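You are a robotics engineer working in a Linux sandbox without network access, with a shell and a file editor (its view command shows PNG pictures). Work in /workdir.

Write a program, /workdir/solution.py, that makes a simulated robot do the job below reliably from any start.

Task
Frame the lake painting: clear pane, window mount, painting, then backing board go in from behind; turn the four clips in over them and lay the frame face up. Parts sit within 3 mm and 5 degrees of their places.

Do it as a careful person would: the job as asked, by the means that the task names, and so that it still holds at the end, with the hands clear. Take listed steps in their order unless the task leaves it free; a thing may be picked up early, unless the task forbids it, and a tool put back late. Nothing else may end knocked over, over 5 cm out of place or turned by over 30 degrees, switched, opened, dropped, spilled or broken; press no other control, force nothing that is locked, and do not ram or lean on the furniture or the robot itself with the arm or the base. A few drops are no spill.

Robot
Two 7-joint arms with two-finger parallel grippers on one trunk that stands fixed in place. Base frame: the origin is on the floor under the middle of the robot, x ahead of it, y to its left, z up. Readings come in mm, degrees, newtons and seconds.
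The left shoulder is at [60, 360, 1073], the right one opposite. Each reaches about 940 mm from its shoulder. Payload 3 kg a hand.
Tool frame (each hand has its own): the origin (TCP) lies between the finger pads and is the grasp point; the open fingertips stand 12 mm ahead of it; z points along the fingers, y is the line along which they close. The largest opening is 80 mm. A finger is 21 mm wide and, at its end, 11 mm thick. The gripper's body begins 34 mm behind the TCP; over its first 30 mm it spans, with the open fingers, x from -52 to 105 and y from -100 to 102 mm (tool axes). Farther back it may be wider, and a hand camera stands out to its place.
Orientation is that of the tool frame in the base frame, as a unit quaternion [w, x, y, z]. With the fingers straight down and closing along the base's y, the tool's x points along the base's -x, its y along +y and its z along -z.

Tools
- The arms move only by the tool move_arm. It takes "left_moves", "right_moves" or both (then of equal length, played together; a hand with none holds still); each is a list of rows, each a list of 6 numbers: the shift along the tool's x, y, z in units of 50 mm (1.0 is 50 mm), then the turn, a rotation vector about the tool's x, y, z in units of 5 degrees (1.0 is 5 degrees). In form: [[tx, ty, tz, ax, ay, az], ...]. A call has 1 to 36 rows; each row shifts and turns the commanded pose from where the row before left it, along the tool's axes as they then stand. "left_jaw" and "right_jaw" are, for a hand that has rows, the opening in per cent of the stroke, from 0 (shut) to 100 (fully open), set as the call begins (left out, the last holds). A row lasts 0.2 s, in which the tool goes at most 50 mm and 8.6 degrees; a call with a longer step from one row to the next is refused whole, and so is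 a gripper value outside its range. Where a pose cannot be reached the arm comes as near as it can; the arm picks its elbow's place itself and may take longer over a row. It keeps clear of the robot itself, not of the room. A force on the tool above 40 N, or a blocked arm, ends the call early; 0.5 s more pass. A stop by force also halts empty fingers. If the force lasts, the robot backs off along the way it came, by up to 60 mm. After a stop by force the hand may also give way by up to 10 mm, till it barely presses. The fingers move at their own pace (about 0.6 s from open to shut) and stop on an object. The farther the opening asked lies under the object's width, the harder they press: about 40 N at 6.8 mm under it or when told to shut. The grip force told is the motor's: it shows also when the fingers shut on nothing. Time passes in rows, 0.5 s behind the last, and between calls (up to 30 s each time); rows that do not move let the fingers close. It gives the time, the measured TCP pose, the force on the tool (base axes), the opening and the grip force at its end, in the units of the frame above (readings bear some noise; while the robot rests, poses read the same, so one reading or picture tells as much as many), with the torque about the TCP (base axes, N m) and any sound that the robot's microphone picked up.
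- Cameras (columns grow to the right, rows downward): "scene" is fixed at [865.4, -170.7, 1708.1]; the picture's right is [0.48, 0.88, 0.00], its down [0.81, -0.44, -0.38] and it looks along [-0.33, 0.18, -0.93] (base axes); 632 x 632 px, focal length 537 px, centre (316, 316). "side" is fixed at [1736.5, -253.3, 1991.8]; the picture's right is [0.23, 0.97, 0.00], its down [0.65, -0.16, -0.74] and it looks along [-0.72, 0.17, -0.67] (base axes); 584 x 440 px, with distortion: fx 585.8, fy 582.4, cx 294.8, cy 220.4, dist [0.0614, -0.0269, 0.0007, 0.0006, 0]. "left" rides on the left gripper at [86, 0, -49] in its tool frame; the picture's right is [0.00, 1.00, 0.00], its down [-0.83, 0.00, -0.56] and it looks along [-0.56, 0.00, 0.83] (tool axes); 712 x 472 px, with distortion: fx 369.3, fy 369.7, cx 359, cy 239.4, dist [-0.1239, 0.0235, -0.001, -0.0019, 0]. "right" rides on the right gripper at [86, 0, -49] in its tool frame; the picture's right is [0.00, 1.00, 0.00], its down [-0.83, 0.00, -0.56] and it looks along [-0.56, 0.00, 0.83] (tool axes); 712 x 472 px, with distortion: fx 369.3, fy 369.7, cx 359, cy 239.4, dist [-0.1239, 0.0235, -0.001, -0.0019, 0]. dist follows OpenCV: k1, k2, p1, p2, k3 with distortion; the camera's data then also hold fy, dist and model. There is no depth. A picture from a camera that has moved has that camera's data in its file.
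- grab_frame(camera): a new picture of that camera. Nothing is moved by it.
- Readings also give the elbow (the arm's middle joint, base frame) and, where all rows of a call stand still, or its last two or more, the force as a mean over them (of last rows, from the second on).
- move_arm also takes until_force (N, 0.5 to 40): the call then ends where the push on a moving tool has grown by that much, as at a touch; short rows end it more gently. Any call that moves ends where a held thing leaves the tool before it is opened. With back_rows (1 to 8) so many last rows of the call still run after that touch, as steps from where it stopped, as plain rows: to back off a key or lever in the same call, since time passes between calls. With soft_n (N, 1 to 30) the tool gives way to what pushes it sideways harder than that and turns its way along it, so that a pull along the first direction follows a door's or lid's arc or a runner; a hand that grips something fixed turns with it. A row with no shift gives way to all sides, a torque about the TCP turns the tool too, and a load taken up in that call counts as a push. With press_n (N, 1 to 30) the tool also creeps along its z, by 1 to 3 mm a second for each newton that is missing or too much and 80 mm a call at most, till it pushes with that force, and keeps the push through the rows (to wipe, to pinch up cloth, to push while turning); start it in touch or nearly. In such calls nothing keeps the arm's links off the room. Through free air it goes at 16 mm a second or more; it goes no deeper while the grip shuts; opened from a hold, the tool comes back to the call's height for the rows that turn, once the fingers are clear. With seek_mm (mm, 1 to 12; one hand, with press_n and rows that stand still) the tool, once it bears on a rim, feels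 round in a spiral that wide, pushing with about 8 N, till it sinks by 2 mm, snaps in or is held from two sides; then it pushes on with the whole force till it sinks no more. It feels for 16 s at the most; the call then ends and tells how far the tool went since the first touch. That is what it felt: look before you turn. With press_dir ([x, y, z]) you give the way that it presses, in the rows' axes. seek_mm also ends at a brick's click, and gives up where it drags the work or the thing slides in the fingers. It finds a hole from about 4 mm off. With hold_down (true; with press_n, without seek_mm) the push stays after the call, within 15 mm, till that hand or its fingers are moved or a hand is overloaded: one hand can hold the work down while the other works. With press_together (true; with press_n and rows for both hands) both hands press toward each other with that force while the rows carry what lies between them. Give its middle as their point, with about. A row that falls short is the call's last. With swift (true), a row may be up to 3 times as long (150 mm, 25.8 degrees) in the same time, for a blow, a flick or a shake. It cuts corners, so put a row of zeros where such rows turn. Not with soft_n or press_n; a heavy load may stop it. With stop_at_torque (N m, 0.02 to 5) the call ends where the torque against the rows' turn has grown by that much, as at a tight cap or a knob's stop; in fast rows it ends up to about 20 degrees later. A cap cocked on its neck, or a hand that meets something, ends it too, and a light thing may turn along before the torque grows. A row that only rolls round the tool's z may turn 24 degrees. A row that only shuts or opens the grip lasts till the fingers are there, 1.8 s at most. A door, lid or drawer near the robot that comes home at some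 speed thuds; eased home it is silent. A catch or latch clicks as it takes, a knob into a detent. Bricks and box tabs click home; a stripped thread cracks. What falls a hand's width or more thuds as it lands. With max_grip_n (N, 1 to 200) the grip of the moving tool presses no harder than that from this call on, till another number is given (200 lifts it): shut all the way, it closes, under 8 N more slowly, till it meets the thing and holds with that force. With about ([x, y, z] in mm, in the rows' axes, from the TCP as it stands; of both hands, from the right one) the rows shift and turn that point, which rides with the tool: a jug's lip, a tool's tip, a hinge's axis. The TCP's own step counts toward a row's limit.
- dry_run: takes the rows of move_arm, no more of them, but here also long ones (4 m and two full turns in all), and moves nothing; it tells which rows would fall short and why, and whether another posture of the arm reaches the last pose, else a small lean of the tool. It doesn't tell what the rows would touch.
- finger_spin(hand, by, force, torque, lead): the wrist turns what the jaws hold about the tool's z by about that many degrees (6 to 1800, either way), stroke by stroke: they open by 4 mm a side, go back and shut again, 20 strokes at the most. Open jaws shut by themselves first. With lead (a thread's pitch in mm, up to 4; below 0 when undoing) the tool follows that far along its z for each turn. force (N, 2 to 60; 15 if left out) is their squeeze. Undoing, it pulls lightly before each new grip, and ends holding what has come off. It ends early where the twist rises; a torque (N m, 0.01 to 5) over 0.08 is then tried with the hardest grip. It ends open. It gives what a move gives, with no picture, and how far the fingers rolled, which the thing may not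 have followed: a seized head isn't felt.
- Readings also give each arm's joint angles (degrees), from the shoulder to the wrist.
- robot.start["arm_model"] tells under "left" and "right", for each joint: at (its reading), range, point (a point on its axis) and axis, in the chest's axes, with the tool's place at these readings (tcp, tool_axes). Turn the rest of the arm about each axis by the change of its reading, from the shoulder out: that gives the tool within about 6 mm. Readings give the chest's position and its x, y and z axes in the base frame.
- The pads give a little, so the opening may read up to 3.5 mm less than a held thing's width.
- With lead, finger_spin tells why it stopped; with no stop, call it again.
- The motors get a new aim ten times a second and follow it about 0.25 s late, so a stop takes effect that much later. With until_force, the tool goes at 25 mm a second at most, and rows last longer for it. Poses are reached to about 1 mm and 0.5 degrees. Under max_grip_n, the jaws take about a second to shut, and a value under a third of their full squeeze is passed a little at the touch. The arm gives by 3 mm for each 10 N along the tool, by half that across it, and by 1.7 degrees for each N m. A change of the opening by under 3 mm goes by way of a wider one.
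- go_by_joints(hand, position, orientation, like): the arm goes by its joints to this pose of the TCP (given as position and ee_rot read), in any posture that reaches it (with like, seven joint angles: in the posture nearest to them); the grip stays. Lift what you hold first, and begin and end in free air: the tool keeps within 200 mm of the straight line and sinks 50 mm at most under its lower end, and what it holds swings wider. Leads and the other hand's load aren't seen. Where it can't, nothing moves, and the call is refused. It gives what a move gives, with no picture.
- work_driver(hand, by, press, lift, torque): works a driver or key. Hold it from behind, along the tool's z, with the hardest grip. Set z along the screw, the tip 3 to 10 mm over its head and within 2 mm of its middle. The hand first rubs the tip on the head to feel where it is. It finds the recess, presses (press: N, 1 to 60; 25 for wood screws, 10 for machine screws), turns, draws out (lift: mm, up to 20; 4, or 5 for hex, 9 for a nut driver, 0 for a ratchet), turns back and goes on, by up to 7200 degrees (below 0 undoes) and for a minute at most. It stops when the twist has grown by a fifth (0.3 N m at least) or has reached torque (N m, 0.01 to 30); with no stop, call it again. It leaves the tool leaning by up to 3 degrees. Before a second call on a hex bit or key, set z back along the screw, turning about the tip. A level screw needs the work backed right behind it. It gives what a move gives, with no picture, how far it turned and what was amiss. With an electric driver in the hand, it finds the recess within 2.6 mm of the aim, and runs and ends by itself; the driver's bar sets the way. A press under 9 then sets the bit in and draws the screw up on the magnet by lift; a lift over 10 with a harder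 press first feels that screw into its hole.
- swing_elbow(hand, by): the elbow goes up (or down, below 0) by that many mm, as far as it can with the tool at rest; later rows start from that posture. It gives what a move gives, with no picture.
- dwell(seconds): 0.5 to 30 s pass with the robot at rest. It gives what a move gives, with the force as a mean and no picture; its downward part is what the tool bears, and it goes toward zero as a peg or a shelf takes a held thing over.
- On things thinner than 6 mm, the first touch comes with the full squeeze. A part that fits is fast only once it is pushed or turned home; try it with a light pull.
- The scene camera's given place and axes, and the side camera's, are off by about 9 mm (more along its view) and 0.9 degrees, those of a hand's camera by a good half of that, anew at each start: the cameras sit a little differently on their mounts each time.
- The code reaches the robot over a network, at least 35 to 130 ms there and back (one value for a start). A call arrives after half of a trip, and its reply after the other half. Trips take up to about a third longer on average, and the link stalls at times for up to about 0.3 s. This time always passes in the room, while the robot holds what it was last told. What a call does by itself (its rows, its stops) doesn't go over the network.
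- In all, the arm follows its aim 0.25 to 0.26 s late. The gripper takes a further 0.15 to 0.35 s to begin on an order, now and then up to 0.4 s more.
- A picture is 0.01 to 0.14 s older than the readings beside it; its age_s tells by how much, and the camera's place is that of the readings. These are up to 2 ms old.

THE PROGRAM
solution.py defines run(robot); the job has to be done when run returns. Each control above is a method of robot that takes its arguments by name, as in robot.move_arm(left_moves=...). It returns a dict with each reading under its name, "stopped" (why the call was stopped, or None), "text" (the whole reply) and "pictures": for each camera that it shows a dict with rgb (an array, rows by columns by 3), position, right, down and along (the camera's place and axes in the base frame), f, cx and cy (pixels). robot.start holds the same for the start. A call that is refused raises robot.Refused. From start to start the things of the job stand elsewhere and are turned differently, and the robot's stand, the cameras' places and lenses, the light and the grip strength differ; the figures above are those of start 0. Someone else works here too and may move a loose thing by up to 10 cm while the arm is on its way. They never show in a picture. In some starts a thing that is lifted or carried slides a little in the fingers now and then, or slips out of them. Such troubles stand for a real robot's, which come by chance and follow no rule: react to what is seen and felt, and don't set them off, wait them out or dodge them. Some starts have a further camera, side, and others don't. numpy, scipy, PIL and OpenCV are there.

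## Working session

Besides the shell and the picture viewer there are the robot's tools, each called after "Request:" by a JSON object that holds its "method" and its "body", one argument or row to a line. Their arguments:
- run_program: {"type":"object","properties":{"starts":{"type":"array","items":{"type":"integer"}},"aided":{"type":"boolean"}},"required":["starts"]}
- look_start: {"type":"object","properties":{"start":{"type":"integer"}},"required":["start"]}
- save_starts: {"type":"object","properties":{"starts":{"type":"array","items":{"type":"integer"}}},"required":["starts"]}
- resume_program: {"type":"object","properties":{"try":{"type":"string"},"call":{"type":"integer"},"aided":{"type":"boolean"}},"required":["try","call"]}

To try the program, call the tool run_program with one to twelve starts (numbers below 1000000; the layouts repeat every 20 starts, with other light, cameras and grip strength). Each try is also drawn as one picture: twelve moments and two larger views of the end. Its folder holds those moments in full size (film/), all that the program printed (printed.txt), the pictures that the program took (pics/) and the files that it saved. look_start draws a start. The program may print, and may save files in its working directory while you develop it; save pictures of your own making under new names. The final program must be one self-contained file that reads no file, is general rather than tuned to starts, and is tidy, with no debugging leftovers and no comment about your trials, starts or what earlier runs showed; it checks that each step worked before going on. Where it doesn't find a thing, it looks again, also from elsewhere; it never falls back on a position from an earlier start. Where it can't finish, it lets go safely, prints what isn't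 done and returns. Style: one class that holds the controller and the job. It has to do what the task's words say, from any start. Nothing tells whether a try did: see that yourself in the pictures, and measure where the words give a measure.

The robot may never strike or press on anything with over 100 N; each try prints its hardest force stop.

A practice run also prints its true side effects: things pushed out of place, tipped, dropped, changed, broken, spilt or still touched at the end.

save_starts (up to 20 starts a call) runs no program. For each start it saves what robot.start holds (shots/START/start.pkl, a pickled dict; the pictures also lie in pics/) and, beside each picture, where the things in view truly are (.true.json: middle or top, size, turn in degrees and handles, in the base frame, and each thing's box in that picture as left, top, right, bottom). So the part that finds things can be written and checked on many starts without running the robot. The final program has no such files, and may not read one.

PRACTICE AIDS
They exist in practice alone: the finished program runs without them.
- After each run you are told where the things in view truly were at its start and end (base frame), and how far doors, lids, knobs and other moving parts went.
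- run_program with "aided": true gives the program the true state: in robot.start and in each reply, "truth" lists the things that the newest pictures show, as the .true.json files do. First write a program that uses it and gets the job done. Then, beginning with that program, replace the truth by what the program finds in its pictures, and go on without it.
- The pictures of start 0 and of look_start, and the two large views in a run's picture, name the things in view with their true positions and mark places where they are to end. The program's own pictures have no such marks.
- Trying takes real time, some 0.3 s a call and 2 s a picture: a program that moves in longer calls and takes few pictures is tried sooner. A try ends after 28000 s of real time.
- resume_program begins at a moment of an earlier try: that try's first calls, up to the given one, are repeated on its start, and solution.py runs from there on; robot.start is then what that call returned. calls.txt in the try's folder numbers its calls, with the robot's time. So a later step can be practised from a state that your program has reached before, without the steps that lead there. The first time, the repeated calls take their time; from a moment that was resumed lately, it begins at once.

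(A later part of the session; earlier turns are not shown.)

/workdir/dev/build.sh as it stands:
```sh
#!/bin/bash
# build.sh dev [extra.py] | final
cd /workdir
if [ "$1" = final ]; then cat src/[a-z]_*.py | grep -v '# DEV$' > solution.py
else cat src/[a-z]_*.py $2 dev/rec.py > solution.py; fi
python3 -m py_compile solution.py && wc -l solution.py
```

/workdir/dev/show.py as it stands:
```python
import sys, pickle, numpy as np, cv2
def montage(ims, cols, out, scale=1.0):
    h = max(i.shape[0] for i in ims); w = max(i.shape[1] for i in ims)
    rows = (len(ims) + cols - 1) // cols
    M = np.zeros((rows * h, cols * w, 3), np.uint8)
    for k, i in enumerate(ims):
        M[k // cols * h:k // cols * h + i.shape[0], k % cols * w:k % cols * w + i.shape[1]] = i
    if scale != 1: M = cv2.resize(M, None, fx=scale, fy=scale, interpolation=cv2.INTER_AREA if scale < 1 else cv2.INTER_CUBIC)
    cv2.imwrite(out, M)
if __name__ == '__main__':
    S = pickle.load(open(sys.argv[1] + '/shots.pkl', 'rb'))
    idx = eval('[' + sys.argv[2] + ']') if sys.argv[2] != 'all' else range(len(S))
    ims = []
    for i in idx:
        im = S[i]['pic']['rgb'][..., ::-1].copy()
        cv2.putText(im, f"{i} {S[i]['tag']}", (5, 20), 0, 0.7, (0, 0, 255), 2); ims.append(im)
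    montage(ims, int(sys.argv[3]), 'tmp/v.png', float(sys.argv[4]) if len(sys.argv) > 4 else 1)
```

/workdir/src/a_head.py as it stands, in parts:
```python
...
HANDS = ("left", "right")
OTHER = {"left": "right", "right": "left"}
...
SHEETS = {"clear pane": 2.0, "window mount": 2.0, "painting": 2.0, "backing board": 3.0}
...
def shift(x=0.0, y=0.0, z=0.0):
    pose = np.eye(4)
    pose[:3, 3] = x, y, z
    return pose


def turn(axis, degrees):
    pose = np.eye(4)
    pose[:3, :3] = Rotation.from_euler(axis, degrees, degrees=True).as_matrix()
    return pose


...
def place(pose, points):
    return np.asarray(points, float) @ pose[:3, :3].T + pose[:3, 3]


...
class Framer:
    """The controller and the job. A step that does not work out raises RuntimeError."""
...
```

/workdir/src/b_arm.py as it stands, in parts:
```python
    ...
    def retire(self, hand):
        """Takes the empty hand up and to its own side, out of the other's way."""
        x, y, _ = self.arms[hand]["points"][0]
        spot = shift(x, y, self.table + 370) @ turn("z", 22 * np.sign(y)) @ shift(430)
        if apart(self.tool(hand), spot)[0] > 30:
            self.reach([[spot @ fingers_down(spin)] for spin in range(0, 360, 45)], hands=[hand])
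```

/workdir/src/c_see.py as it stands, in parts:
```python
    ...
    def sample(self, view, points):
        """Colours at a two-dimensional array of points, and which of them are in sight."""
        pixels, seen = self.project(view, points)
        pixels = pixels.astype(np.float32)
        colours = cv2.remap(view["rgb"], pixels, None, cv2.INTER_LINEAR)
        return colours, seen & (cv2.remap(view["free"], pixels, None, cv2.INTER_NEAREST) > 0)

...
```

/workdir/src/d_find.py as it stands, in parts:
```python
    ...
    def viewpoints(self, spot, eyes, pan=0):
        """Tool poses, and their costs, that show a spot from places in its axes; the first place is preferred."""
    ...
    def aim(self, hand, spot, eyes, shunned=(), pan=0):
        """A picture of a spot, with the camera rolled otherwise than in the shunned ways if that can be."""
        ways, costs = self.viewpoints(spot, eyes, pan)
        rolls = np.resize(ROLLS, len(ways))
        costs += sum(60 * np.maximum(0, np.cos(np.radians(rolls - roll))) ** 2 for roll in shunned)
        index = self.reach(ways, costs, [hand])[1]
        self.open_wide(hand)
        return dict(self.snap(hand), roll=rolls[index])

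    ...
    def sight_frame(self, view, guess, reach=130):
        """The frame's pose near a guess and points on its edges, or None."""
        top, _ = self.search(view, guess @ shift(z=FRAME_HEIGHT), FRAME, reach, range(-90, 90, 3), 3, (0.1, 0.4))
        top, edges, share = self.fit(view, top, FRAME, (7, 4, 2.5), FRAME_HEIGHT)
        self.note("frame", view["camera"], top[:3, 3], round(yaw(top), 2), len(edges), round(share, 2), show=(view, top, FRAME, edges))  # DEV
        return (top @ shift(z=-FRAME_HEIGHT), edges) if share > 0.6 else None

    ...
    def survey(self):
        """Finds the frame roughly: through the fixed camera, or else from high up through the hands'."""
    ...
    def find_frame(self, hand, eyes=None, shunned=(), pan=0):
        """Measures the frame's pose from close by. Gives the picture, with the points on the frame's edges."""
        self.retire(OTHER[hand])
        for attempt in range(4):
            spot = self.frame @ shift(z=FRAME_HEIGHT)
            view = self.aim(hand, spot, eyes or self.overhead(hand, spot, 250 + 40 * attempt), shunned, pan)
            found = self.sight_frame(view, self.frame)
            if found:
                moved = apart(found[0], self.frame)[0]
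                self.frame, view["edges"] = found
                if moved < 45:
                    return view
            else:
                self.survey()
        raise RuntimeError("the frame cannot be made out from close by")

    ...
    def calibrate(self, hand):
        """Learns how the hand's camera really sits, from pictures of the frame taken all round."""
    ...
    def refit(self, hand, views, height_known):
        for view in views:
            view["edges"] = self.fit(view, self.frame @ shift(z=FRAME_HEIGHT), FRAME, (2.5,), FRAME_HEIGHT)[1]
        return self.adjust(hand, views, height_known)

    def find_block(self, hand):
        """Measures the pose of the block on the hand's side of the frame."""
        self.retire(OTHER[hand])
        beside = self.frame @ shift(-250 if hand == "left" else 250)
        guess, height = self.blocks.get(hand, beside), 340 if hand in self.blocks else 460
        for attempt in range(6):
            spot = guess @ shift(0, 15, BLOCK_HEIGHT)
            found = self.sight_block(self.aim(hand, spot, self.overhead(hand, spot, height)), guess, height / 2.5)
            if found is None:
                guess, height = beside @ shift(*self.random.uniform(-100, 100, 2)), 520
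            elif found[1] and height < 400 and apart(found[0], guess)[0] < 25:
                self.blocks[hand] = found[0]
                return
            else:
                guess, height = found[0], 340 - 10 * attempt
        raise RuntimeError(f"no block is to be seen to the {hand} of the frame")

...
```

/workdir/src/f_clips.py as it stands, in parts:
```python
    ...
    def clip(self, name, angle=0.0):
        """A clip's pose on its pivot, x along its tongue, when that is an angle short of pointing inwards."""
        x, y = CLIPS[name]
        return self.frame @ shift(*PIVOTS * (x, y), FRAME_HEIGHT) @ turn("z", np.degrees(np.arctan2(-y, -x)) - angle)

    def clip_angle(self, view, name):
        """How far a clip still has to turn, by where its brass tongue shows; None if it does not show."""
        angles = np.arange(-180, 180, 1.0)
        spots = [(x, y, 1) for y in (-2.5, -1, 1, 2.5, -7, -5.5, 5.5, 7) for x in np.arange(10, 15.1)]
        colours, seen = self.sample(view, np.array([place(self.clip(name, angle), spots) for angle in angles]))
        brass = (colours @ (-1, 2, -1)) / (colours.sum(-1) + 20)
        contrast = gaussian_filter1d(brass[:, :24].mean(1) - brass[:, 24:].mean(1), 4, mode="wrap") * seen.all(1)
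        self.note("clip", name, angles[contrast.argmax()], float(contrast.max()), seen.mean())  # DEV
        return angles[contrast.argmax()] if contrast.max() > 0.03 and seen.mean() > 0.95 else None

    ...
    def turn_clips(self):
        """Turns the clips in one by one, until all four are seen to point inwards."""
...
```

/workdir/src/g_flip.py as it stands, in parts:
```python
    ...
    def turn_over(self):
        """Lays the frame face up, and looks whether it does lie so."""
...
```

```bash
cd /workdir && ls runs runs/012* && tail -3 runs/012*/calls.txt | cut -c1-200 && cat > dev/x2.py <<'E'


def run(robot):
    F = Framer(robot)
    F.seated = list(SHEETS)
    F.survey()
    calibrations = {hand: F.calibrate(hand) for hand in HANDS}
    for hand in HANDS: F.find_block(hand)
    table, latest = 760.0, F.frame
    for hand, (views, frame) in calibrations.items():
        F.frame = shift(z=table - frame[2, 3]) @ frame
        F.refit(hand, views, True)
    F.table, F.frame = table, shift(z=table - latest[2, 3]) @ latest
    F.note("STATE", F.mounts, F.frame, F.blocks)
    F.turn_clips()
    F.turn_over()
    for hand in HANDS: F.retire(hand)
E
dev/build.sh dev dev/x2.py
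```

```text
runs:
002_start0
003_start0
004_start0
005_start0
006_start0
007_start0
008_start0
009_start0
010_start0
010_start1
010_start13
011_start13
012_start13

runs/012_start13:
calls.txt
film
film.png
notes.txt
pics
printed.txt
rec.pkl
shows.pkl
solution.py
249 379.9 s move_arm
250 380.6 s move_arm
251 381.6 s move_arm
1224 solution.py
```

Request:
{"method": "resume_program", "body": {
  "try": "012_start13",
  "call": 251
}}

```text
start 13: the program ran to its end; ended at 592 s after 140 calls; force stops 0; side effects: none; picture: runs/013_start13/film.png
truly, at the start (base frame, mm): 
truly, at the end (base frame, mm): picture frame middle [567.0, -117.0, 769.0], turned -46.0 degrees; clear pane middle [568.0, -116.0, 769.0], turned -45.0 degrees; window mount middle [568.0, -116.0, 771.0], turned -46.0 degrees; lake painting middle [568.0, -116.0, 773.0], turned -46.0 degrees; backing board middle [568.0, -116.0, 776.0], turned -46.0 degrees; left frame clip middle [500.0, -48.0, 782.0], turned to 89.4 degrees (shut 0.0, open 90.0); front frame clip middle [618.0, -67.0, 782.0], turned to 89.1 degrees (shut 0.0, open 90.0); back frame clip middle [517.0, -166.0, 782.0], turned to 90.0 degrees (shut 0.0, open 90.0); right frame clip middle [635.0, -185.0, 782.0], turned to 90.0 degrees (shut 0.0, open 90.0); slotted block middle [392.0, 52.0, 771.0], turned -30.0 degrees; steel ruler middle [757.0, -35.0, 761.0], turned -43.0 degrees; eraser middle [704.0, 96.0, 766.0], turned -20.0 degrees; water mister trigger middle [701.0, 497.0, 940.0], turned to -0.0 degrees (shut 0.0, open 20.0); sponge middle [622.0, 165.0, 776.0]; kitchen scale tare button middle [544.0, 183.0, 779.0], slid to -0.0 (shut 0.0, open 2.0); slotted block middle [746.0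, -258.0, 771.0], turned -12.0 degrees
truly, parts that move: back frame clip turns from 0 (shut) to 90 (open) degrees: 0 at the start, 0 to 90 on the way, 90 at the end; left frame clip turns from 0 (shut) to 90 (open) degrees: 0 at the start, 0 to 89.4 on the way, 89.4 at the end; front frame clip turns from 0 (shut) to 90 (open) degrees: 0 at the start, 0 to 89.4 on the way, 89.1 at the end; right frame clip turns from 0 (shut) to 90 (open) degrees: 0 at the start, 0 to 90 on the way, 90 at the end; water mister trigger turns from 0 (shut) to 20 (open) degrees: -0 at the start, -0 to -0 on the way, -0 at the end; kitchen scale tare button slides from 0 (shut) to 2 (open) mm: -0 at the start, -0 to -0 on the way, -0 at the end
e 1159, in run
    F.turn_over()
    ~~~~~~~~~~~^^
  File "solution.py", line 1136, in turn_over
    self.find_edge(hand)
    ~~~~~~~~~~~~~~^^^^^^
  File "solution.py", line 1016, in find_edge
    view = self.aim(hand, spot, [np.add(eye, (0, 50, 0)) for eye in self.overhead(hand, spot, 380)], rolls)
  File "solution.py", line 581, in aim
    index = self.reach(ways, costs, [hand])[1]
            ~~~~~~~~~~^^^^^^^^^^^^^^^^^^^^^
  File "solution.py", line 388, in reach
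    raise RuntimeError("no arm has a free way to where it is needed")
RuntimeError: no arm has a free way to where it is needed
```

```bash
cd /workdir && cat runs/013*/notes.txt | cut -c1-220 | tail -80
```

```text
[64 t=466] adjust right [ 1.83  4.13 -3.56 -0.28  0.1  -0.33  0.08  0.15  0.    0.05  0.27] [ 567.62 -116.69  760.  ] -45.97 [0.16 0.31]
[64 t=466] STATE {'left': array([[ 1.  ,  0.  , -0.01, -1.39],
       [-0.  ,  1.  , -0.  ,  3.62],
       [ 0.01,  0.  ,  1.  , -9.82],
       [ 0.  ,  0.  ,  0.  ,  1.  ]]), 'right': array([[ 1.  ,  0.01,  0.  ,  1.83],
       [-0.01,  1.  ,  0.  ,  4.13],
       [-0.  , -0.  ,  1.  , -3.56],
       [ 0.  ,  0.  ,  0.  ,  1.  ]])} [[   0.69    0.72    0.    567.46]
 [  -0.72    0.69    0.   -116.73]
 [   0.      0.      1.    760.  ]
 [   0.      0.      0.      1.  ]] {'left': array([[  0.87,   0.5 ,   0.  , 391.19],
       [ -0.5 ,   0.87,   0.  ,  52.39],
       [  0.  ,   0.  ,   1.  , 761.12],
       [  0.  ,   0.  ,   0.  ,   1.  ]]), 'right': array([[   0.98,    0.21,    0.  ,  745.73],
       [  -0.21,    0.98,    0.  , -257.93],
       [   0.  ,    0.  ,    1.  ,  761.12],
       [   0.  ,    0.  ,    0.  ,    1.  ]])}
[64 t=466] reach 8 [('right', 3, 7), ('right', 2, 7), ('right', 3, 7), ('right', 3, 8), ('right', 0, 8)]
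[65 t=468] reach 48 [('left', 7, 9), ('left', 11, 10), ('left', 10, 10), ('left', 7, 11), ('left', 6, 11)]
[69 t=474] frame left [ 567.01 -116.29  778.  ] -45.91 54 1.00 #15
[69 t=474] clip near 90.00 0.14 1.00
[69 t=474] clip right 89.00 0.15 1.00
[69 t=474] clip far 90.00 0.14 1.00
[69 t=474] clip left 90.00 0.14 1.00
[69 t=474] reach 8 [('left', 0, 9), ('left', 1, 10), ('left', 2, 10), ('left', 0, 11), ('left', 7, 11)]
[71 t=479] reach 30 [('right', 15, 10), ('right', 15, 11), ('right', 0, 11), ('right', 0, 12), ('left', 0, 12)]
[79 t=490] fin right (180, 0, 0) 3.40
[82 t=496] reach 48 [('right', 10, 9), ('right', 10, 9), ('right', 11, 10), ('right', 9, 10), ('right', 10, 10)]
[87 t=504] frame right [ 566.65 -118.12  778.  ] -46.02 52 1.00 #16
[87 t=504] clip near 1.00 0.11 1.00
[87 t=504] clip right 91.00 0.16 1.00
[87 t=504] clip far 91.00 0.15 1.00
[87 t=504] clip left 84.00 0.05 1.00
[87 t=504] reach 8 [('right', 0, 8), ('right', 2, 9), ('right', 1, 9), ('right', 3, 9), ('right', 1, 9)]
[89 t=509] reach 30 [('right', 0, 9), ('right', 0, 9), ('right', 0, 10), ('right', 0, 10), ('right', 0, 11)]
[96 t=519] fin right (0, 0, 0) 2.90
[99 t=525] reach 48 [('right', 10, 8), ('right', 9, 8), ('right', 8, 8), ('right', 10, 8), ('right', 9, 8)]
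[104 t=532] frame right [ 566.5  -117.31  778.  ] -46.28 52 1.00 #17
[104 t=532] clip near 1.00 0.11 1.00
[104 t=532] clip right 1.00 0.12 1.00
[104 t=532] clip far 91.00 0.14 1.00
[104 t=532] clip left 82.00 0.04 1.00
[104 t=532] reach 8 [('right', 0, 8), ('right', 1, 8), ('right', 2, 8), ('right', 1, 9), ('right', 3, 9)]
[106 t=536] reach 30 [('right', 15, 10), ('right', 0, 11), ('right', 0, 11), ('left', 15, 12), ('right', 0, 13)]
[115 t=550] fin right (180, 0, 0) 3.60
[118 t=556] reach 48 [('right', 3, 6), ('right', 4, 6), ('right', 8, 6), ('right', 8, 7), ('right', 5, 7)]
[123 t=563] frame right [ 566.11 -115.89  778.  ] -45.94 50 1.00 #18
[123 t=563] clip near 1.00 0.11 1.00
[123 t=563] clip right 2.00 0.13 1.00
[123 t=563] clip far 1.00 0.12 1.00
[123 t=563] clip left 81.00 0.03 1.00
[123 t=563] reach 8 [('right', 0, 7), ('right', 6, 7), ('right', 7, 7), ('right', 6, 8), ('right', 0, 8)]
[124 t=566] reach 30 [('right', 15, 9), ('right', 15, 9), ('left', 0, 10), ('right', 15, 10), ('right', 15, 11)]
[132 t=578] fin right (180, 0, 0) 3.10
[135 t=584] reach 48 [('right', 9, 4), ('right', 10, 4), ('right', 9, 4), ('right', 8, 4), ('right', 9, 6)]
[140 t=592] frame right [ 567.24 -117.25  778.  ] -45.56 50 1.00 #19
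[140 t=592] clip near 1.00 0.12 1.00
[140 t=592] clip right 1.00 0.13 1.00
[140 t=592] clip far 1.00 0.12 1.00
[140 t=592] clip left 2.00 0.08 1.00
[140 t=592] reach 48 []
Traceback (most recent call last):
  File "solution.py", line 1217, in run
    _run(_Rec(robot))
    ~~~~^^^^^^^^^^^^^
  File "solution.py", line 1159, in run
    F.turn_over()
    ~~~~~~~~~~~^^
  File "solution.py", line 1136, in turn_over
    self.find_edge(hand)
    ~~~~~~~~~~~~~~^^^^^^
  File "solution.py", line 1016, in find_edge
    view = self.aim(hand, spot, [np.add(eye, (0, 50, 0)) for eye in self.overhead(hand, spot, 380)], rolls)
  File "solution.py", line 581, in aim
    index = self.reach(ways, costs, [hand])[1]
            ~~~~~~~~~~^^^^^^^^^^^^^^^^^^^^^
  File "solution.py", line 388, in reach
    raise RuntimeError("no arm has a free way to where it is needed")
RuntimeError: no arm has a free way to where it is needed
```

View /workdir/runs/013_start13/film.png

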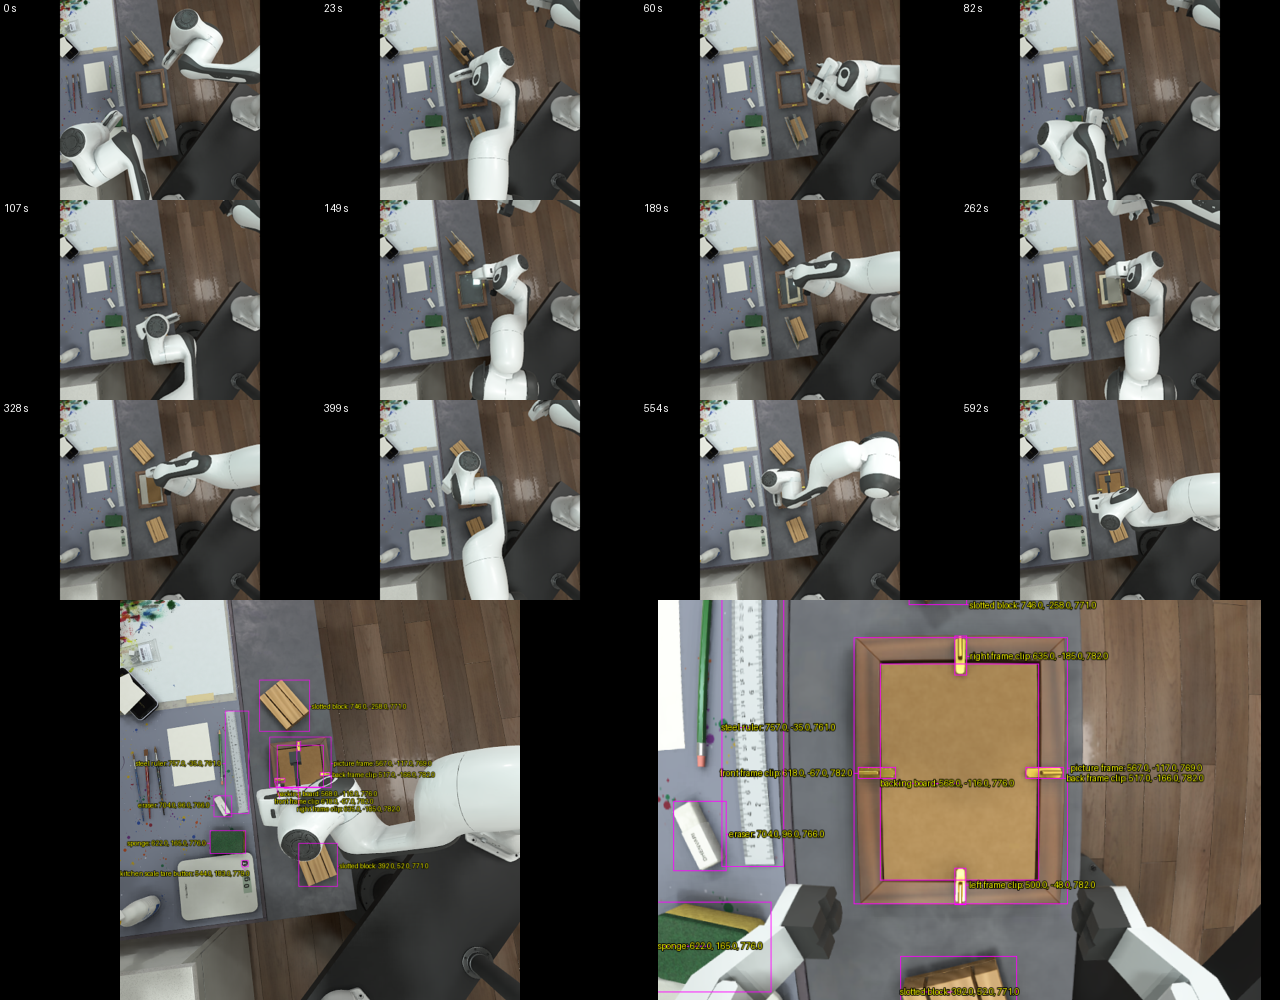

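```bash
cd /workdir && cat > tmp/t5.py <<'E'
exec(open('dev/off.py').read())
VERBOSE=False
def ca(self, view, name):
    angles = np.arange(-180, 180, 1.0)
    spots = [(x, y, 1) for y in (-2.5, -1, 1, 2.5, -7, -5.5, 5.5, 7) for x in np.arange(10, 15.1)]
    colours, seen = self.sample(view, np.array([place(self.clip(name, angle), spots) for angle in angles]))
    brass = (colours @ (-1, 2, -1)) / (colours.sum(-1) + 20)
    c1 = gaussian_filter1d(brass[:, :24].mean(1) - brass[:, 24:].mean(1), 4, mode="wrap") * seen.all(1)
    lc = np.log(colours + 15)
    t, a, b = lc[:, :24].mean(1), lc[:, 24:36].mean(1), lc[:, 36:].mean(1)
    c2 = gaussian_filter1d(np.minimum(np.linalg.norm(t-a,axis=1), np.linalg.norm(t-b,axis=1)), 4, mode='wrap')*seen.all(1)
    g = (colours[...,1]+5)/(colours[...,0]+5)
    c3 = gaussian_filter1d(np.minimum(g[:, :24].mean(1)-g[:, 24:36].mean(1), g[:, :24].mean(1)-g[:, 36:].mean(1)),4,mode='wrap')*seen.all(1)
    def two(c):
        i=c.argmax(); d=abs((angles-angles[i]+180)%360-180)>35
        return f'{angles[i]:5.0f} {c[i]:.2f}/{c[d].max():.2f}'
    return ' | '.join(two(c) for c in (c1,c2,c3))
for n,sel in ((13,None),('10.0',None),('10.1',None)):
    F,V=views(n)
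    F.frame={13:shift(567,-117,760)@turn('z',-46),'10.0':shift(672.6,24.6,760)@turn('z',-45),'10.1':shift(781,1.5,760)@turn('z',-92.3)}[n]
    for v in V:
        if v['camera'] not in HANDS: continue
        F.readings=v['readings']
        f=F.sight_frame(v,F.frame)
        if not f: continue
        k=F.frame; F.frame=f[0]
        print(n,v['call'],v['camera'],'  ##  '.join(ca(F,v,c) for c in ('left','far')))
        F.frame=k
E
python3 tmp/t5.py
```

```text
13 10 left    79 0.12/0.01 |    80 0.57/0.29 |    78 0.04/0.01  ##     82 0.14/0.01 |    84 0.42/0.29 |    82 0.04/0.03
13 15 left    82 0.16/0.01 |   115 0.45/0.38 |    82 0.08/0.02  ##     84 0.15/0.01 |    84 0.45/0.30 |   -64 0.03/0.02
13 19 left    78 0.11/0.01 |   104 0.38/0.26 |    77 0.03/0.00  ##     80 0.12/0.01 |    81 0.65/0.31 |   -62 0.01/0.00
13 22 left    76 0.14/0.01 |   110 0.41/0.34 |    76 0.04/0.01  ##     80 0.12/0.01 |   111 0.39/0.31 |    79 0.04/0.02
13 25 left    74 0.16/0.01 |    76 0.63/0.29 |    76 0.12/0.02  ##     79 0.13/0.01 |    81 0.45/0.29 |    79 0.02/0.02
13 32 right    86 0.12/0.01 |    89 0.68/0.31 |    89 0.06/0.00  ##     87 0.13/0.00 |    89 0.40/0.35 |    86 0.05/0.02
13 36 right    83 0.16/0.01 |   116 0.65/0.54 |    81 0.07/0.01  ##     85 0.15/0.01 |    85 0.45/0.31 |    82 0.05/0.03
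13 40 right    83 0.10/0.01 |    87 0.87/0.43 |    86 0.09/0.02  ##     85 0.12/0.01 |    86 0.58/0.33 |   -65 0.02/0.01
13 44 right    87 0.14/0.00 |    90 0.65/0.33 |    88 0.04/0.02  ##     88 0.12/0.00 |    87 0.39/0.37 |    89 0.03/-0.00
13 47 right    80 0.06/0.00 |    89 0.78/0.31 |    88 0.10/0.01  ##     88 0.15/0.01 |    89 0.41/0.36 |    87 0.04/0.02
13 52 left    75 0.08/0.01 |   107 1.16/0.80 |    70 0.08/0.03  ##     81 0.11/0.02 |    82 0.69/0.25 |    79 0.03/0.02
13 55 left    69 0.09/0.02 |   103 1.20/0.77 |    67 0.05/0.03  ##    -76 0.04/-0.00 |    46 0.27/0.24 |    46 0.03/0.02
13 64 right  -180 0.00/0.00 |  -180 0.00/0.00 |  -180 0.00/0.00  ##   -180 0.00/-0.00 |  -180 0.00/0.00 |  -180 0.00/-0.00
13 69 left    73 0.14/0.01 |    74 0.75/0.27 |    74 0.07/0.01  ##     77 0.13/0.01 |    78 0.46/0.29 |   -58 0.03/0.01
13 87 right    76 0.05/0.00 |    87 0.72/0.30 |    86 0.09/0.01  ##     86 0.15/0.01 |    58 0.43/0.37 |    86 0.04/0.03
13 104 right    74 0.04/0.00 |    87 0.72/0.31 |    85 0.09/0.01  ##     86 0.14/0.01 |    56 0.44/0.37 |    86 0.05/0.03
13 123 right    72 0.03/0.00 |    87 0.83/0.38 |    86 0.09/0.01  ##      0 0.13/0.01 |     1 0.32/0.23 |     0 0.05/0.03
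13 140 right     2 0.09/0.00 |     1 0.91/0.28 |     0 0.13/0.01  ##      2 0.13/0.01 |     0 0.31/0.22 |     1 0.06/0.03
10.0 8 left    83 0.13/0.01 |    85 0.72/0.58 |    85 0.07/0.01  ##     85 0.14/0.01 |    86 0.47/0.30 |    82 0.04/0.03
10.0 12 left    85 0.16/0.01 |   118 0.42/0.40 |    85 0.07/0.01  ##     86 0.15/0.01 |    53 0.46/0.38 |   -68 0.03/0.02
10.0 17 left    83 0.12/0.01 |    85 0.84/0.49 |    84 0.11/0.02  ##     85 0.15/0.01 |    86 0.50/0.48 |   -66 0.02/0.02
10.0 21 left    84 0.14/0.01 |    86 0.47/0.44 |    85 0.03/0.02  ##     86 0.12/0.01 |    87 0.37/0.35 |    83 0.02/0.01
10.0 27 left    78 0.14/0.01 |    77 0.40/0.35 |    78 0.03/0.01  ##     81 0.15/0.01 |    50 0.44/0.39 |   -62 0.03/0.02
10.0 31 left    98 0.08/0.01 |   121 1.06/0.82 |    88 0.08/0.02  ##     86 0.12/0.01 |    88 0.51/0.29 |    84 0.03/0.03
10.0 34 left    89 0.09/0.01 |   120 1.03/0.84 |    86 0.10/0.02  ##     86 0.12/0.02 |    64 0.50/0.41 |   -71 0.02/0.02
10.0 40 right    87 0.13/0.01 |    60 0.72/0.54 |    90 0.09/0.01  ##     89 0.16/0.01 |    60 0.44/0.38 |    87 0.05/0.03
10.0 45 right    83 0.18/0.00 |   118 0.49/0.42 |    82 0.06/0.02  ##     85 0.18/0.01 |    53 0.48/0.43 |    82 0.04/0.03
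10.0 49 right    85 0.14/0.02 |    88 0.69/0.41 |    85 0.03/0.02  ##     86 0.11/0.01 |    84 0.45/0.35 |   -63 0.02/0.00
10.0 53 right    89 0.15/0.02 |    91 0.53/0.51 |    90 0.04/0.01  ##     89 0.12/0.02 |   -26 0.53/0.47 |   -65 0.01/0.01
10.0 59 right    86 0.16/0.00 |    90 0.48/0.36 |    87 0.04/0.00  ##     87 0.17/0.01 |    56 0.45/0.38 |   -67 0.03/0.02
10.0 63 right   -60 0.01/0.00 |   -20 0.46/0.27 |   -76 0.01/-0.00  ##   -180 -0.00/-0.00 |  -180 0.00/0.00 |  -180 -0.00/-0.00
10.0 66 right  -180 0.00/0.00 |  -180 0.00/0.00 |  -180 0.00/0.00  ##   -180 -0.00/0.00 |  -180 0.00/0.00 |  -180 -0.00/0.00
10.0 75 left    92 0.13/0.03 |  -154 0.54/0.37 |    89 0.04/0.00  ##   -180 0.00/-0.00 |  -180 0.00/0.00 |  -180 -0.00/-0.00
10.1 8 left    96 0.13/0.01 |    70 0.75/0.62 |    98 0.04/0.01  ##     94 0.14/0.01 |   128 0.53/0.43 |    92 0.04/0.03
10.1 12 left    97 0.16/0.01 |  -160 0.39/0.37 |    96 0.07/0.02  ##     94 0.13/0.03 |    62 0.40/0.35 |   -73 0.02/0.01
10.1 17 left    95 0.13/0.03 |    61 0.62/0.51 |    96 0.03/0.01  ##     93 0.09/0.02 |   131 0.42/0.42 |   -72 0.01/0.00
10.1 20 left    94 0.13/0.04 |    63 0.36/0.35 |    96 0.04/0.00  ##     93 0.10/0.04 |   -23 0.39/0.36 |   -62 0.01/0.00
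10.1 24 left   100 0.14/0.01 |    68 0.77/0.66 |   102 0.02/0.02  ##     97 0.13/0.01 |    64 0.42/0.33 |    97 0.03/0.02
10.1 28 left   127 0.08/0.05 |   130 0.65/0.47 |   110 0.04/0.02  ##     94 0.11/0.01 |   125 0.44/0.38 |    68 0.03/0.03
10.1 31 left    98 0.15/0.01 |    96 0.84/0.51 |    97 0.08/0.02  ##   -180 0.00/0.00 |  -180 0.00/0.00 |  -180 0.00/0.00
10.1 37 right   103 0.11/0.02 |    75 0.82/0.53 |   106 0.05/0.01  ##     99 0.13/0.01 |    72 0.43/0.40 |    97 0.03/0.02
10.1 43 right   107 0.14/0.03 |    72 0.51/0.36 |   107 0.03/0.01  ##    101 0.11/0.04 |   -47 0.46/0.44 |    95 0.01/0.01
10.1 48 right   101 0.08/0.07 |   -41 0.64/0.62 |   -94 0.02/0.01  ##    102 0.09/0.01 |    65 0.56/0.39 |    77 0.02/0.02
10.1 52 right   106 0.12/0.08 |    73 0.41/0.30 |   107 0.03/-0.00  ##    101 0.07/0.04 |   -40 0.58/0.45 |   -73 0.01/0.01
10.1 57 right   107 0.08/0.05 |    73 1.04/0.53 |   108 0.05/0.01  ##    106 0.10/0.02 |   -35 0.46/0.45 |   -84 0.01/0.00
10.1 61 right  -180 0.00/0.00 |  -180 0.00/0.00 |  -180 0.00/0.00  ##     97 0.10/0.02 |   131 0.67/0.53 |    95 0.05/0.04
10.1 64 right  -180 0.00/0.00 |  -180 0.00/0.00 |  -180 0.00/0.00  ##   -133 0.02/0.01 |   -40 0.33/0.20 |   -79 0.04/-0.00
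10.1 68 right  -152 0.05/0.05 |  -148 0.44/0.27 |     8 0.01/-0.00  ##    104 0.06/0.02 |   135 0.45/0.31 |    81 0.01/0.00
10.1 72 left    94 0.12/0.04 |  -161 0.48/0.36 |    93 0.03/0.01  ##     90 0.09/0.06 |   130 0.38/0.35 |    40 0.01/0.00
```

```bash
cd /workdir && python3 - <<'E'
p='src/f_clips.py'; s=open(p).read()
s=s.replace('''        brass = (colours @ (-1, 2, -1)) / (colours.sum(-1) + 20)
        contrast = gaussian_filter1d(brass[:, :24].mean(1) - brass[:, 24:].mean(1), 4, mode="wrap") * seen.all(1)
''','''        brass = (colours @ (-1, 2, -1)) / (colours.sum(-1) + 20) + (colours[..., 1] + 5) / (colours[..., 0] + 5)
        contrast = gaussian_filter1d(brass[:, :24].mean(1) - brass[:, 24:].mean(1), 4, mode="wrap") * seen.all(1)
''').replace("contrast.max() > 0.03 and","contrast.max() > 0.06 and")
open(p,'w').write(s)
p='src/d_find.py'; s=open(p).read()
s=s.replace('''        ways, costs = self.viewpoints(spot, eyes, pan)
        rolls = np.resize''','''        self.retire(OTHER[hand])
        ways, costs = self.viewpoints(spot, eyes, pan)
        rolls = np.resize''')
s=s.replace('''        self.retire(OTHER[hand])
        for attempt in range(4):
            spot = self.frame @''','''        for attempt in range(4):
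            spot = self.frame @''')
s=s.replace('''        self.retire(OTHER[hand])
        beside =''','''        beside =''')
open(p,'w').write(s)
E
cat > dev/x3.py <<'E'


def run(robot):
    F = Framer(robot)
    F.seated = list(SHEETS)
    F.mounts = {'left': shift(-1.39, 3.62, -9.82) @ turn('xyz', (.13, -.61, -.08)), 'right': shift(1.83, 4.13, -3.56) @ turn('xyz', (-.28, .1, -.33))}
    F.frame = shift(567, -117, 760) @ turn('z', -46)
    F.blocks = {'left': shift(391.2, 52, 760) @ turn('z', -30.1), 'right': shift(746.1, -257, 760) @ turn('z', -12.2)}
    F.turn_over()
    for hand in HANDS: F.retire(hand)
E
grep "adjust left" runs/013*/notes.txt; dev/build.sh dev dev/x3.py; tail -1 runs/013*/calls.txt
```

```text
[25 t=410] adjust left [-1.59  3.54 -9.85  0.14 -0.53 -0.23  1.59  0.97  0.17  0.08 -0.04] [ 566.93 -116.53  760.17] -45.89 [0.11 0.27]
[25 t=410] adjust left [-1.37  3.65 -9.77  0.16 -0.57 -0.22  0.04  0.03 -0.2  -0.01  0.01] [ 566.98 -116.54  759.97] -45.90 [0.12 0.25]
[64 t=466] adjust left [-1.39  3.62 -9.82  0.16 -0.56 -0.22 -0.03  0.01 -0.   -0.    0.02] [ 566.97 -116.51  760.  ] -45.91 [0.1  0.28]
1216 solution.py
391 591.6 s grab_frame
```

Request:
{"method": "resume_program", "body": {
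  "try": "013_start13",
  "call": 391
}}

```text
start 13: the program ran to its end; ended at 700 s after 71 calls; force stops 0; side effects: none; picture: runs/014_start13/film.png
truly, at the start (base frame, mm): 
truly, at the end (base frame, mm): picture frame middle [600.0, -88.0, 779.0], turned 135.0 degrees; clear pane middle [599.0, -88.0, 778.0], turned 135.0 degrees; window mount middle [600.0, -88.0, 776.0], turned 135.0 degrees; lake painting middle [600.0, -88.0, 774.0], turned 135.0 degrees; water mister trigger middle [701.0, 497.0, 940.0], turned to -0.0 degrees (shut 0.0, open 20.0); water mister middle [693.0, 467.0, 872.0], turned -105.0 degrees; kitchen scale middle [566.0, 283.0, 769.0], turned -45.0 degrees
truly, parts that move: right frame clip turns from 0 (shut) to 90 (open) degrees: 0 at the start, 0 to 90 on the way, 89.9 at the end; front frame clip turns from 0 (shut) to 90 (open) degrees: 0 at the start, 0 to 89.8 on the way, 89.8 at the end; back frame clip turns from 0 (shut) to 90 (open) degrees: 0 at the start, 0 to 90 on the way, 89.5 at the end; left frame clip turns from 0 (shut) to 90 (open) degrees: 0 at the start, 0 to 89.9 on the way, 89.9 at the end; water mister trigger turns from 0 (shut) to 20 (open) degrees: -0 at the start, -0 to -0 on the way, -0 at the end; kitchen scale tare button slides from 0 (shut) to 2 (open) mm: -0 at the start, -0 to -0 on the way, -0 at the end
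```

```bash
cd /workdir && cat runs/014*/notes.txt | cut -c1-220 | tail -60; ls runs/014*/pics | tail -20
```

```text
[0 t=583] reach 8 [('right', 0, 8), ('right', 1, 8), ('right', 2, 8), ('right', 1, 9), ('right', 1, 9)]
[2 t=587] reach 48 [('left', 7, 9), ('left', 10, 11), ('left', 6, 11), ('left', 7, 11), ('left', 6, 11)]
[6 t=593] edge 0.7993289 -107.98 -45.00 #0
[6 t=593] reach 48 [('left', 7, 1), ('left', 7, 3), ('left', 6, 3), ('left', 6, 4), ('left', 7, 5)]
[9 t=598] frame left [ 567.3 -118.3  778. ] -46.22 54 1.00 #1
[9 t=598] blue 0.00 1.00
[9 t=598] reach 48 [('left', 7, 0), ('left', 7, 2), ('left', 6, 3), ('left', 7, 4), ('left', 7, 4)]
[12 t=600] frame left [ 567.04 -118.22  778.  ] -46.23 54 1.00 #2
[12 t=600] clip near 1.00 0.18 1.00
[12 t=600] clip right 1.00 0.29 1.00
[12 t=600] clip far -1.00 0.22 1.00
[12 t=600] clip left 0.00 0.18 1.00
[12 t=600] reach 8 [('left', 0, 9), ('left', 1, 10), ('left', 2, 10), ('left', 0, 11), ('left', 7, 11)]
[14 t=605] reach 30 [('right', 0, 12), ('left', 15, 12), ('right', 0, 12), ('right', 0, 13), ('right', 0, 13)]
[22 t=616] fin right (0, 0, 0) 3.30
[25 t=620] reach 48 [('right', 9, 5), ('right', 2, 7), ('right', 2, 7), ('right', 8, 7), ('right', 3, 7)]
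[30 t=627] frame right [ 530.66 -153.71  778.  ] -46.65 48 0.98 #3
[30 t=627] blue 0.00 0.95
[30 t=627] reach 8 [('right', 0, 7), ('right', 1, 8), ('right', 2, 8), ('right', 1, 8), ('right', 3, 8)]
[32 t=632] reach 32 [('left', 8, 28), ('left', 2, 29), ('left', 8, 30), ('left', 2, 32), ('left', 8, 35)]
[36 t=644] flip left (-20, 180, 30, -180, 140) 29.02
[39 t=646] check (np.float64(2.051319350552141), np.float64(0.09276640766143708)) 0.59 #4
[44 t=655] frame gripped 17.90 23.40 [0.4, 1.0, -0.7]
[48 t=670] swung 17.50 [ 0.2 -0.2 -3.9] [-0.18, 0.05, 0.03]
[51]    stop move_arm: stopped in row 7 (left hand): the force on the tool changed by as much as was asked; the commanded pose now li
[51 t=673] landed 11.68
[53 t=677] down 17.30 [-1.  -0.9 -1.4] [-0.06, -0.05, 0.03]
[64 t=689] reach 48 [('left', 0, 6), ('left', 1, 6), ('left', 11, 7), ('left', 1, 7), ('left', 1, 8)]
[69 t=695] frame left [599.57 -87.89 778.  ] -44.87 56 1.00 #5
[69 t=695] blue 0.41 0.00
[69 t=695] reach 8 [('left', 0, 11), ('left', 7, 12), ('left', 6, 12), ('left', 7, 12), ('left', 7, 12)]
448_left.json
448_left.png
452_left.json
452_left.png
455_left.json
455_left.png
473_right.json
473_right.png
483_left.json
483_left.png
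495_side.json
495_side.png
500_side.json
500_side.png
504_side.json
504_side.png
507_side.json
507_side.png
514_left.json
514_left.png
```

View /workdir/runs/014_start13/film.png

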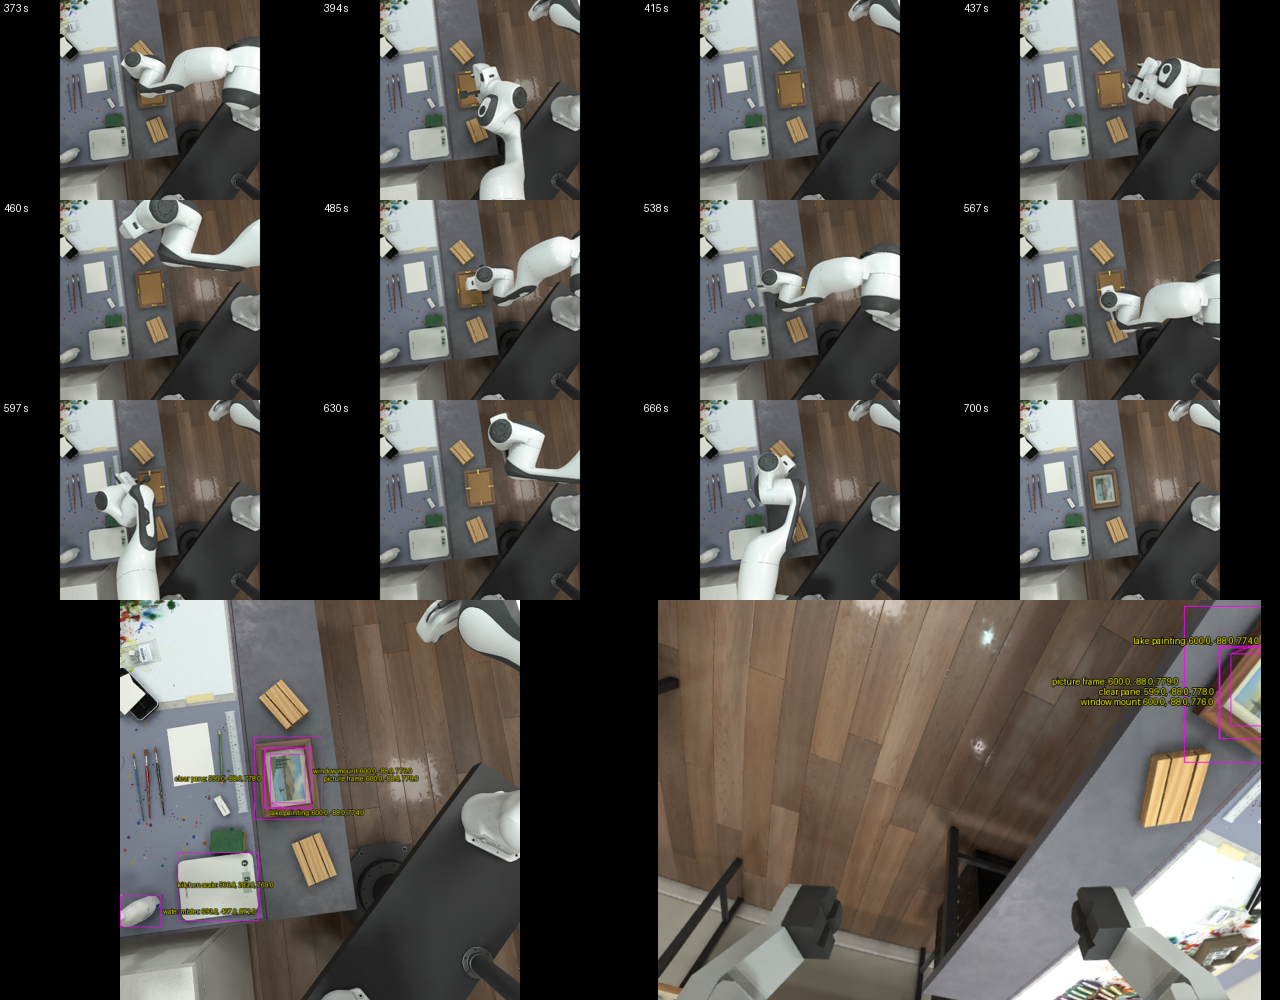

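```bash
cd /workdir && python3 - <<'E'
import cv2,numpy as np,glob
d='runs/014_start13/pics/'
ims=[]
for f in ['495_side','500_side','504_side','507_side']:
    im=cv2.imread(d+f+'.png'); ims.append(im)
h,w=ims[0].shape[:2]
a=np.vstack([np.hstack(ims[:2]),np.hstack(ims[2:])])
b=np.vstack([cv2.resize(cv2.imread(d+f+'.png'),(int(712*h/472),h)) for f in ['483_left','514_left']])
cv2.imwrite('tmp/v.png',np.hstack([a,b]))
E
grep -n "dry\|note" src/*.py | wc -l
```

```text
23
```

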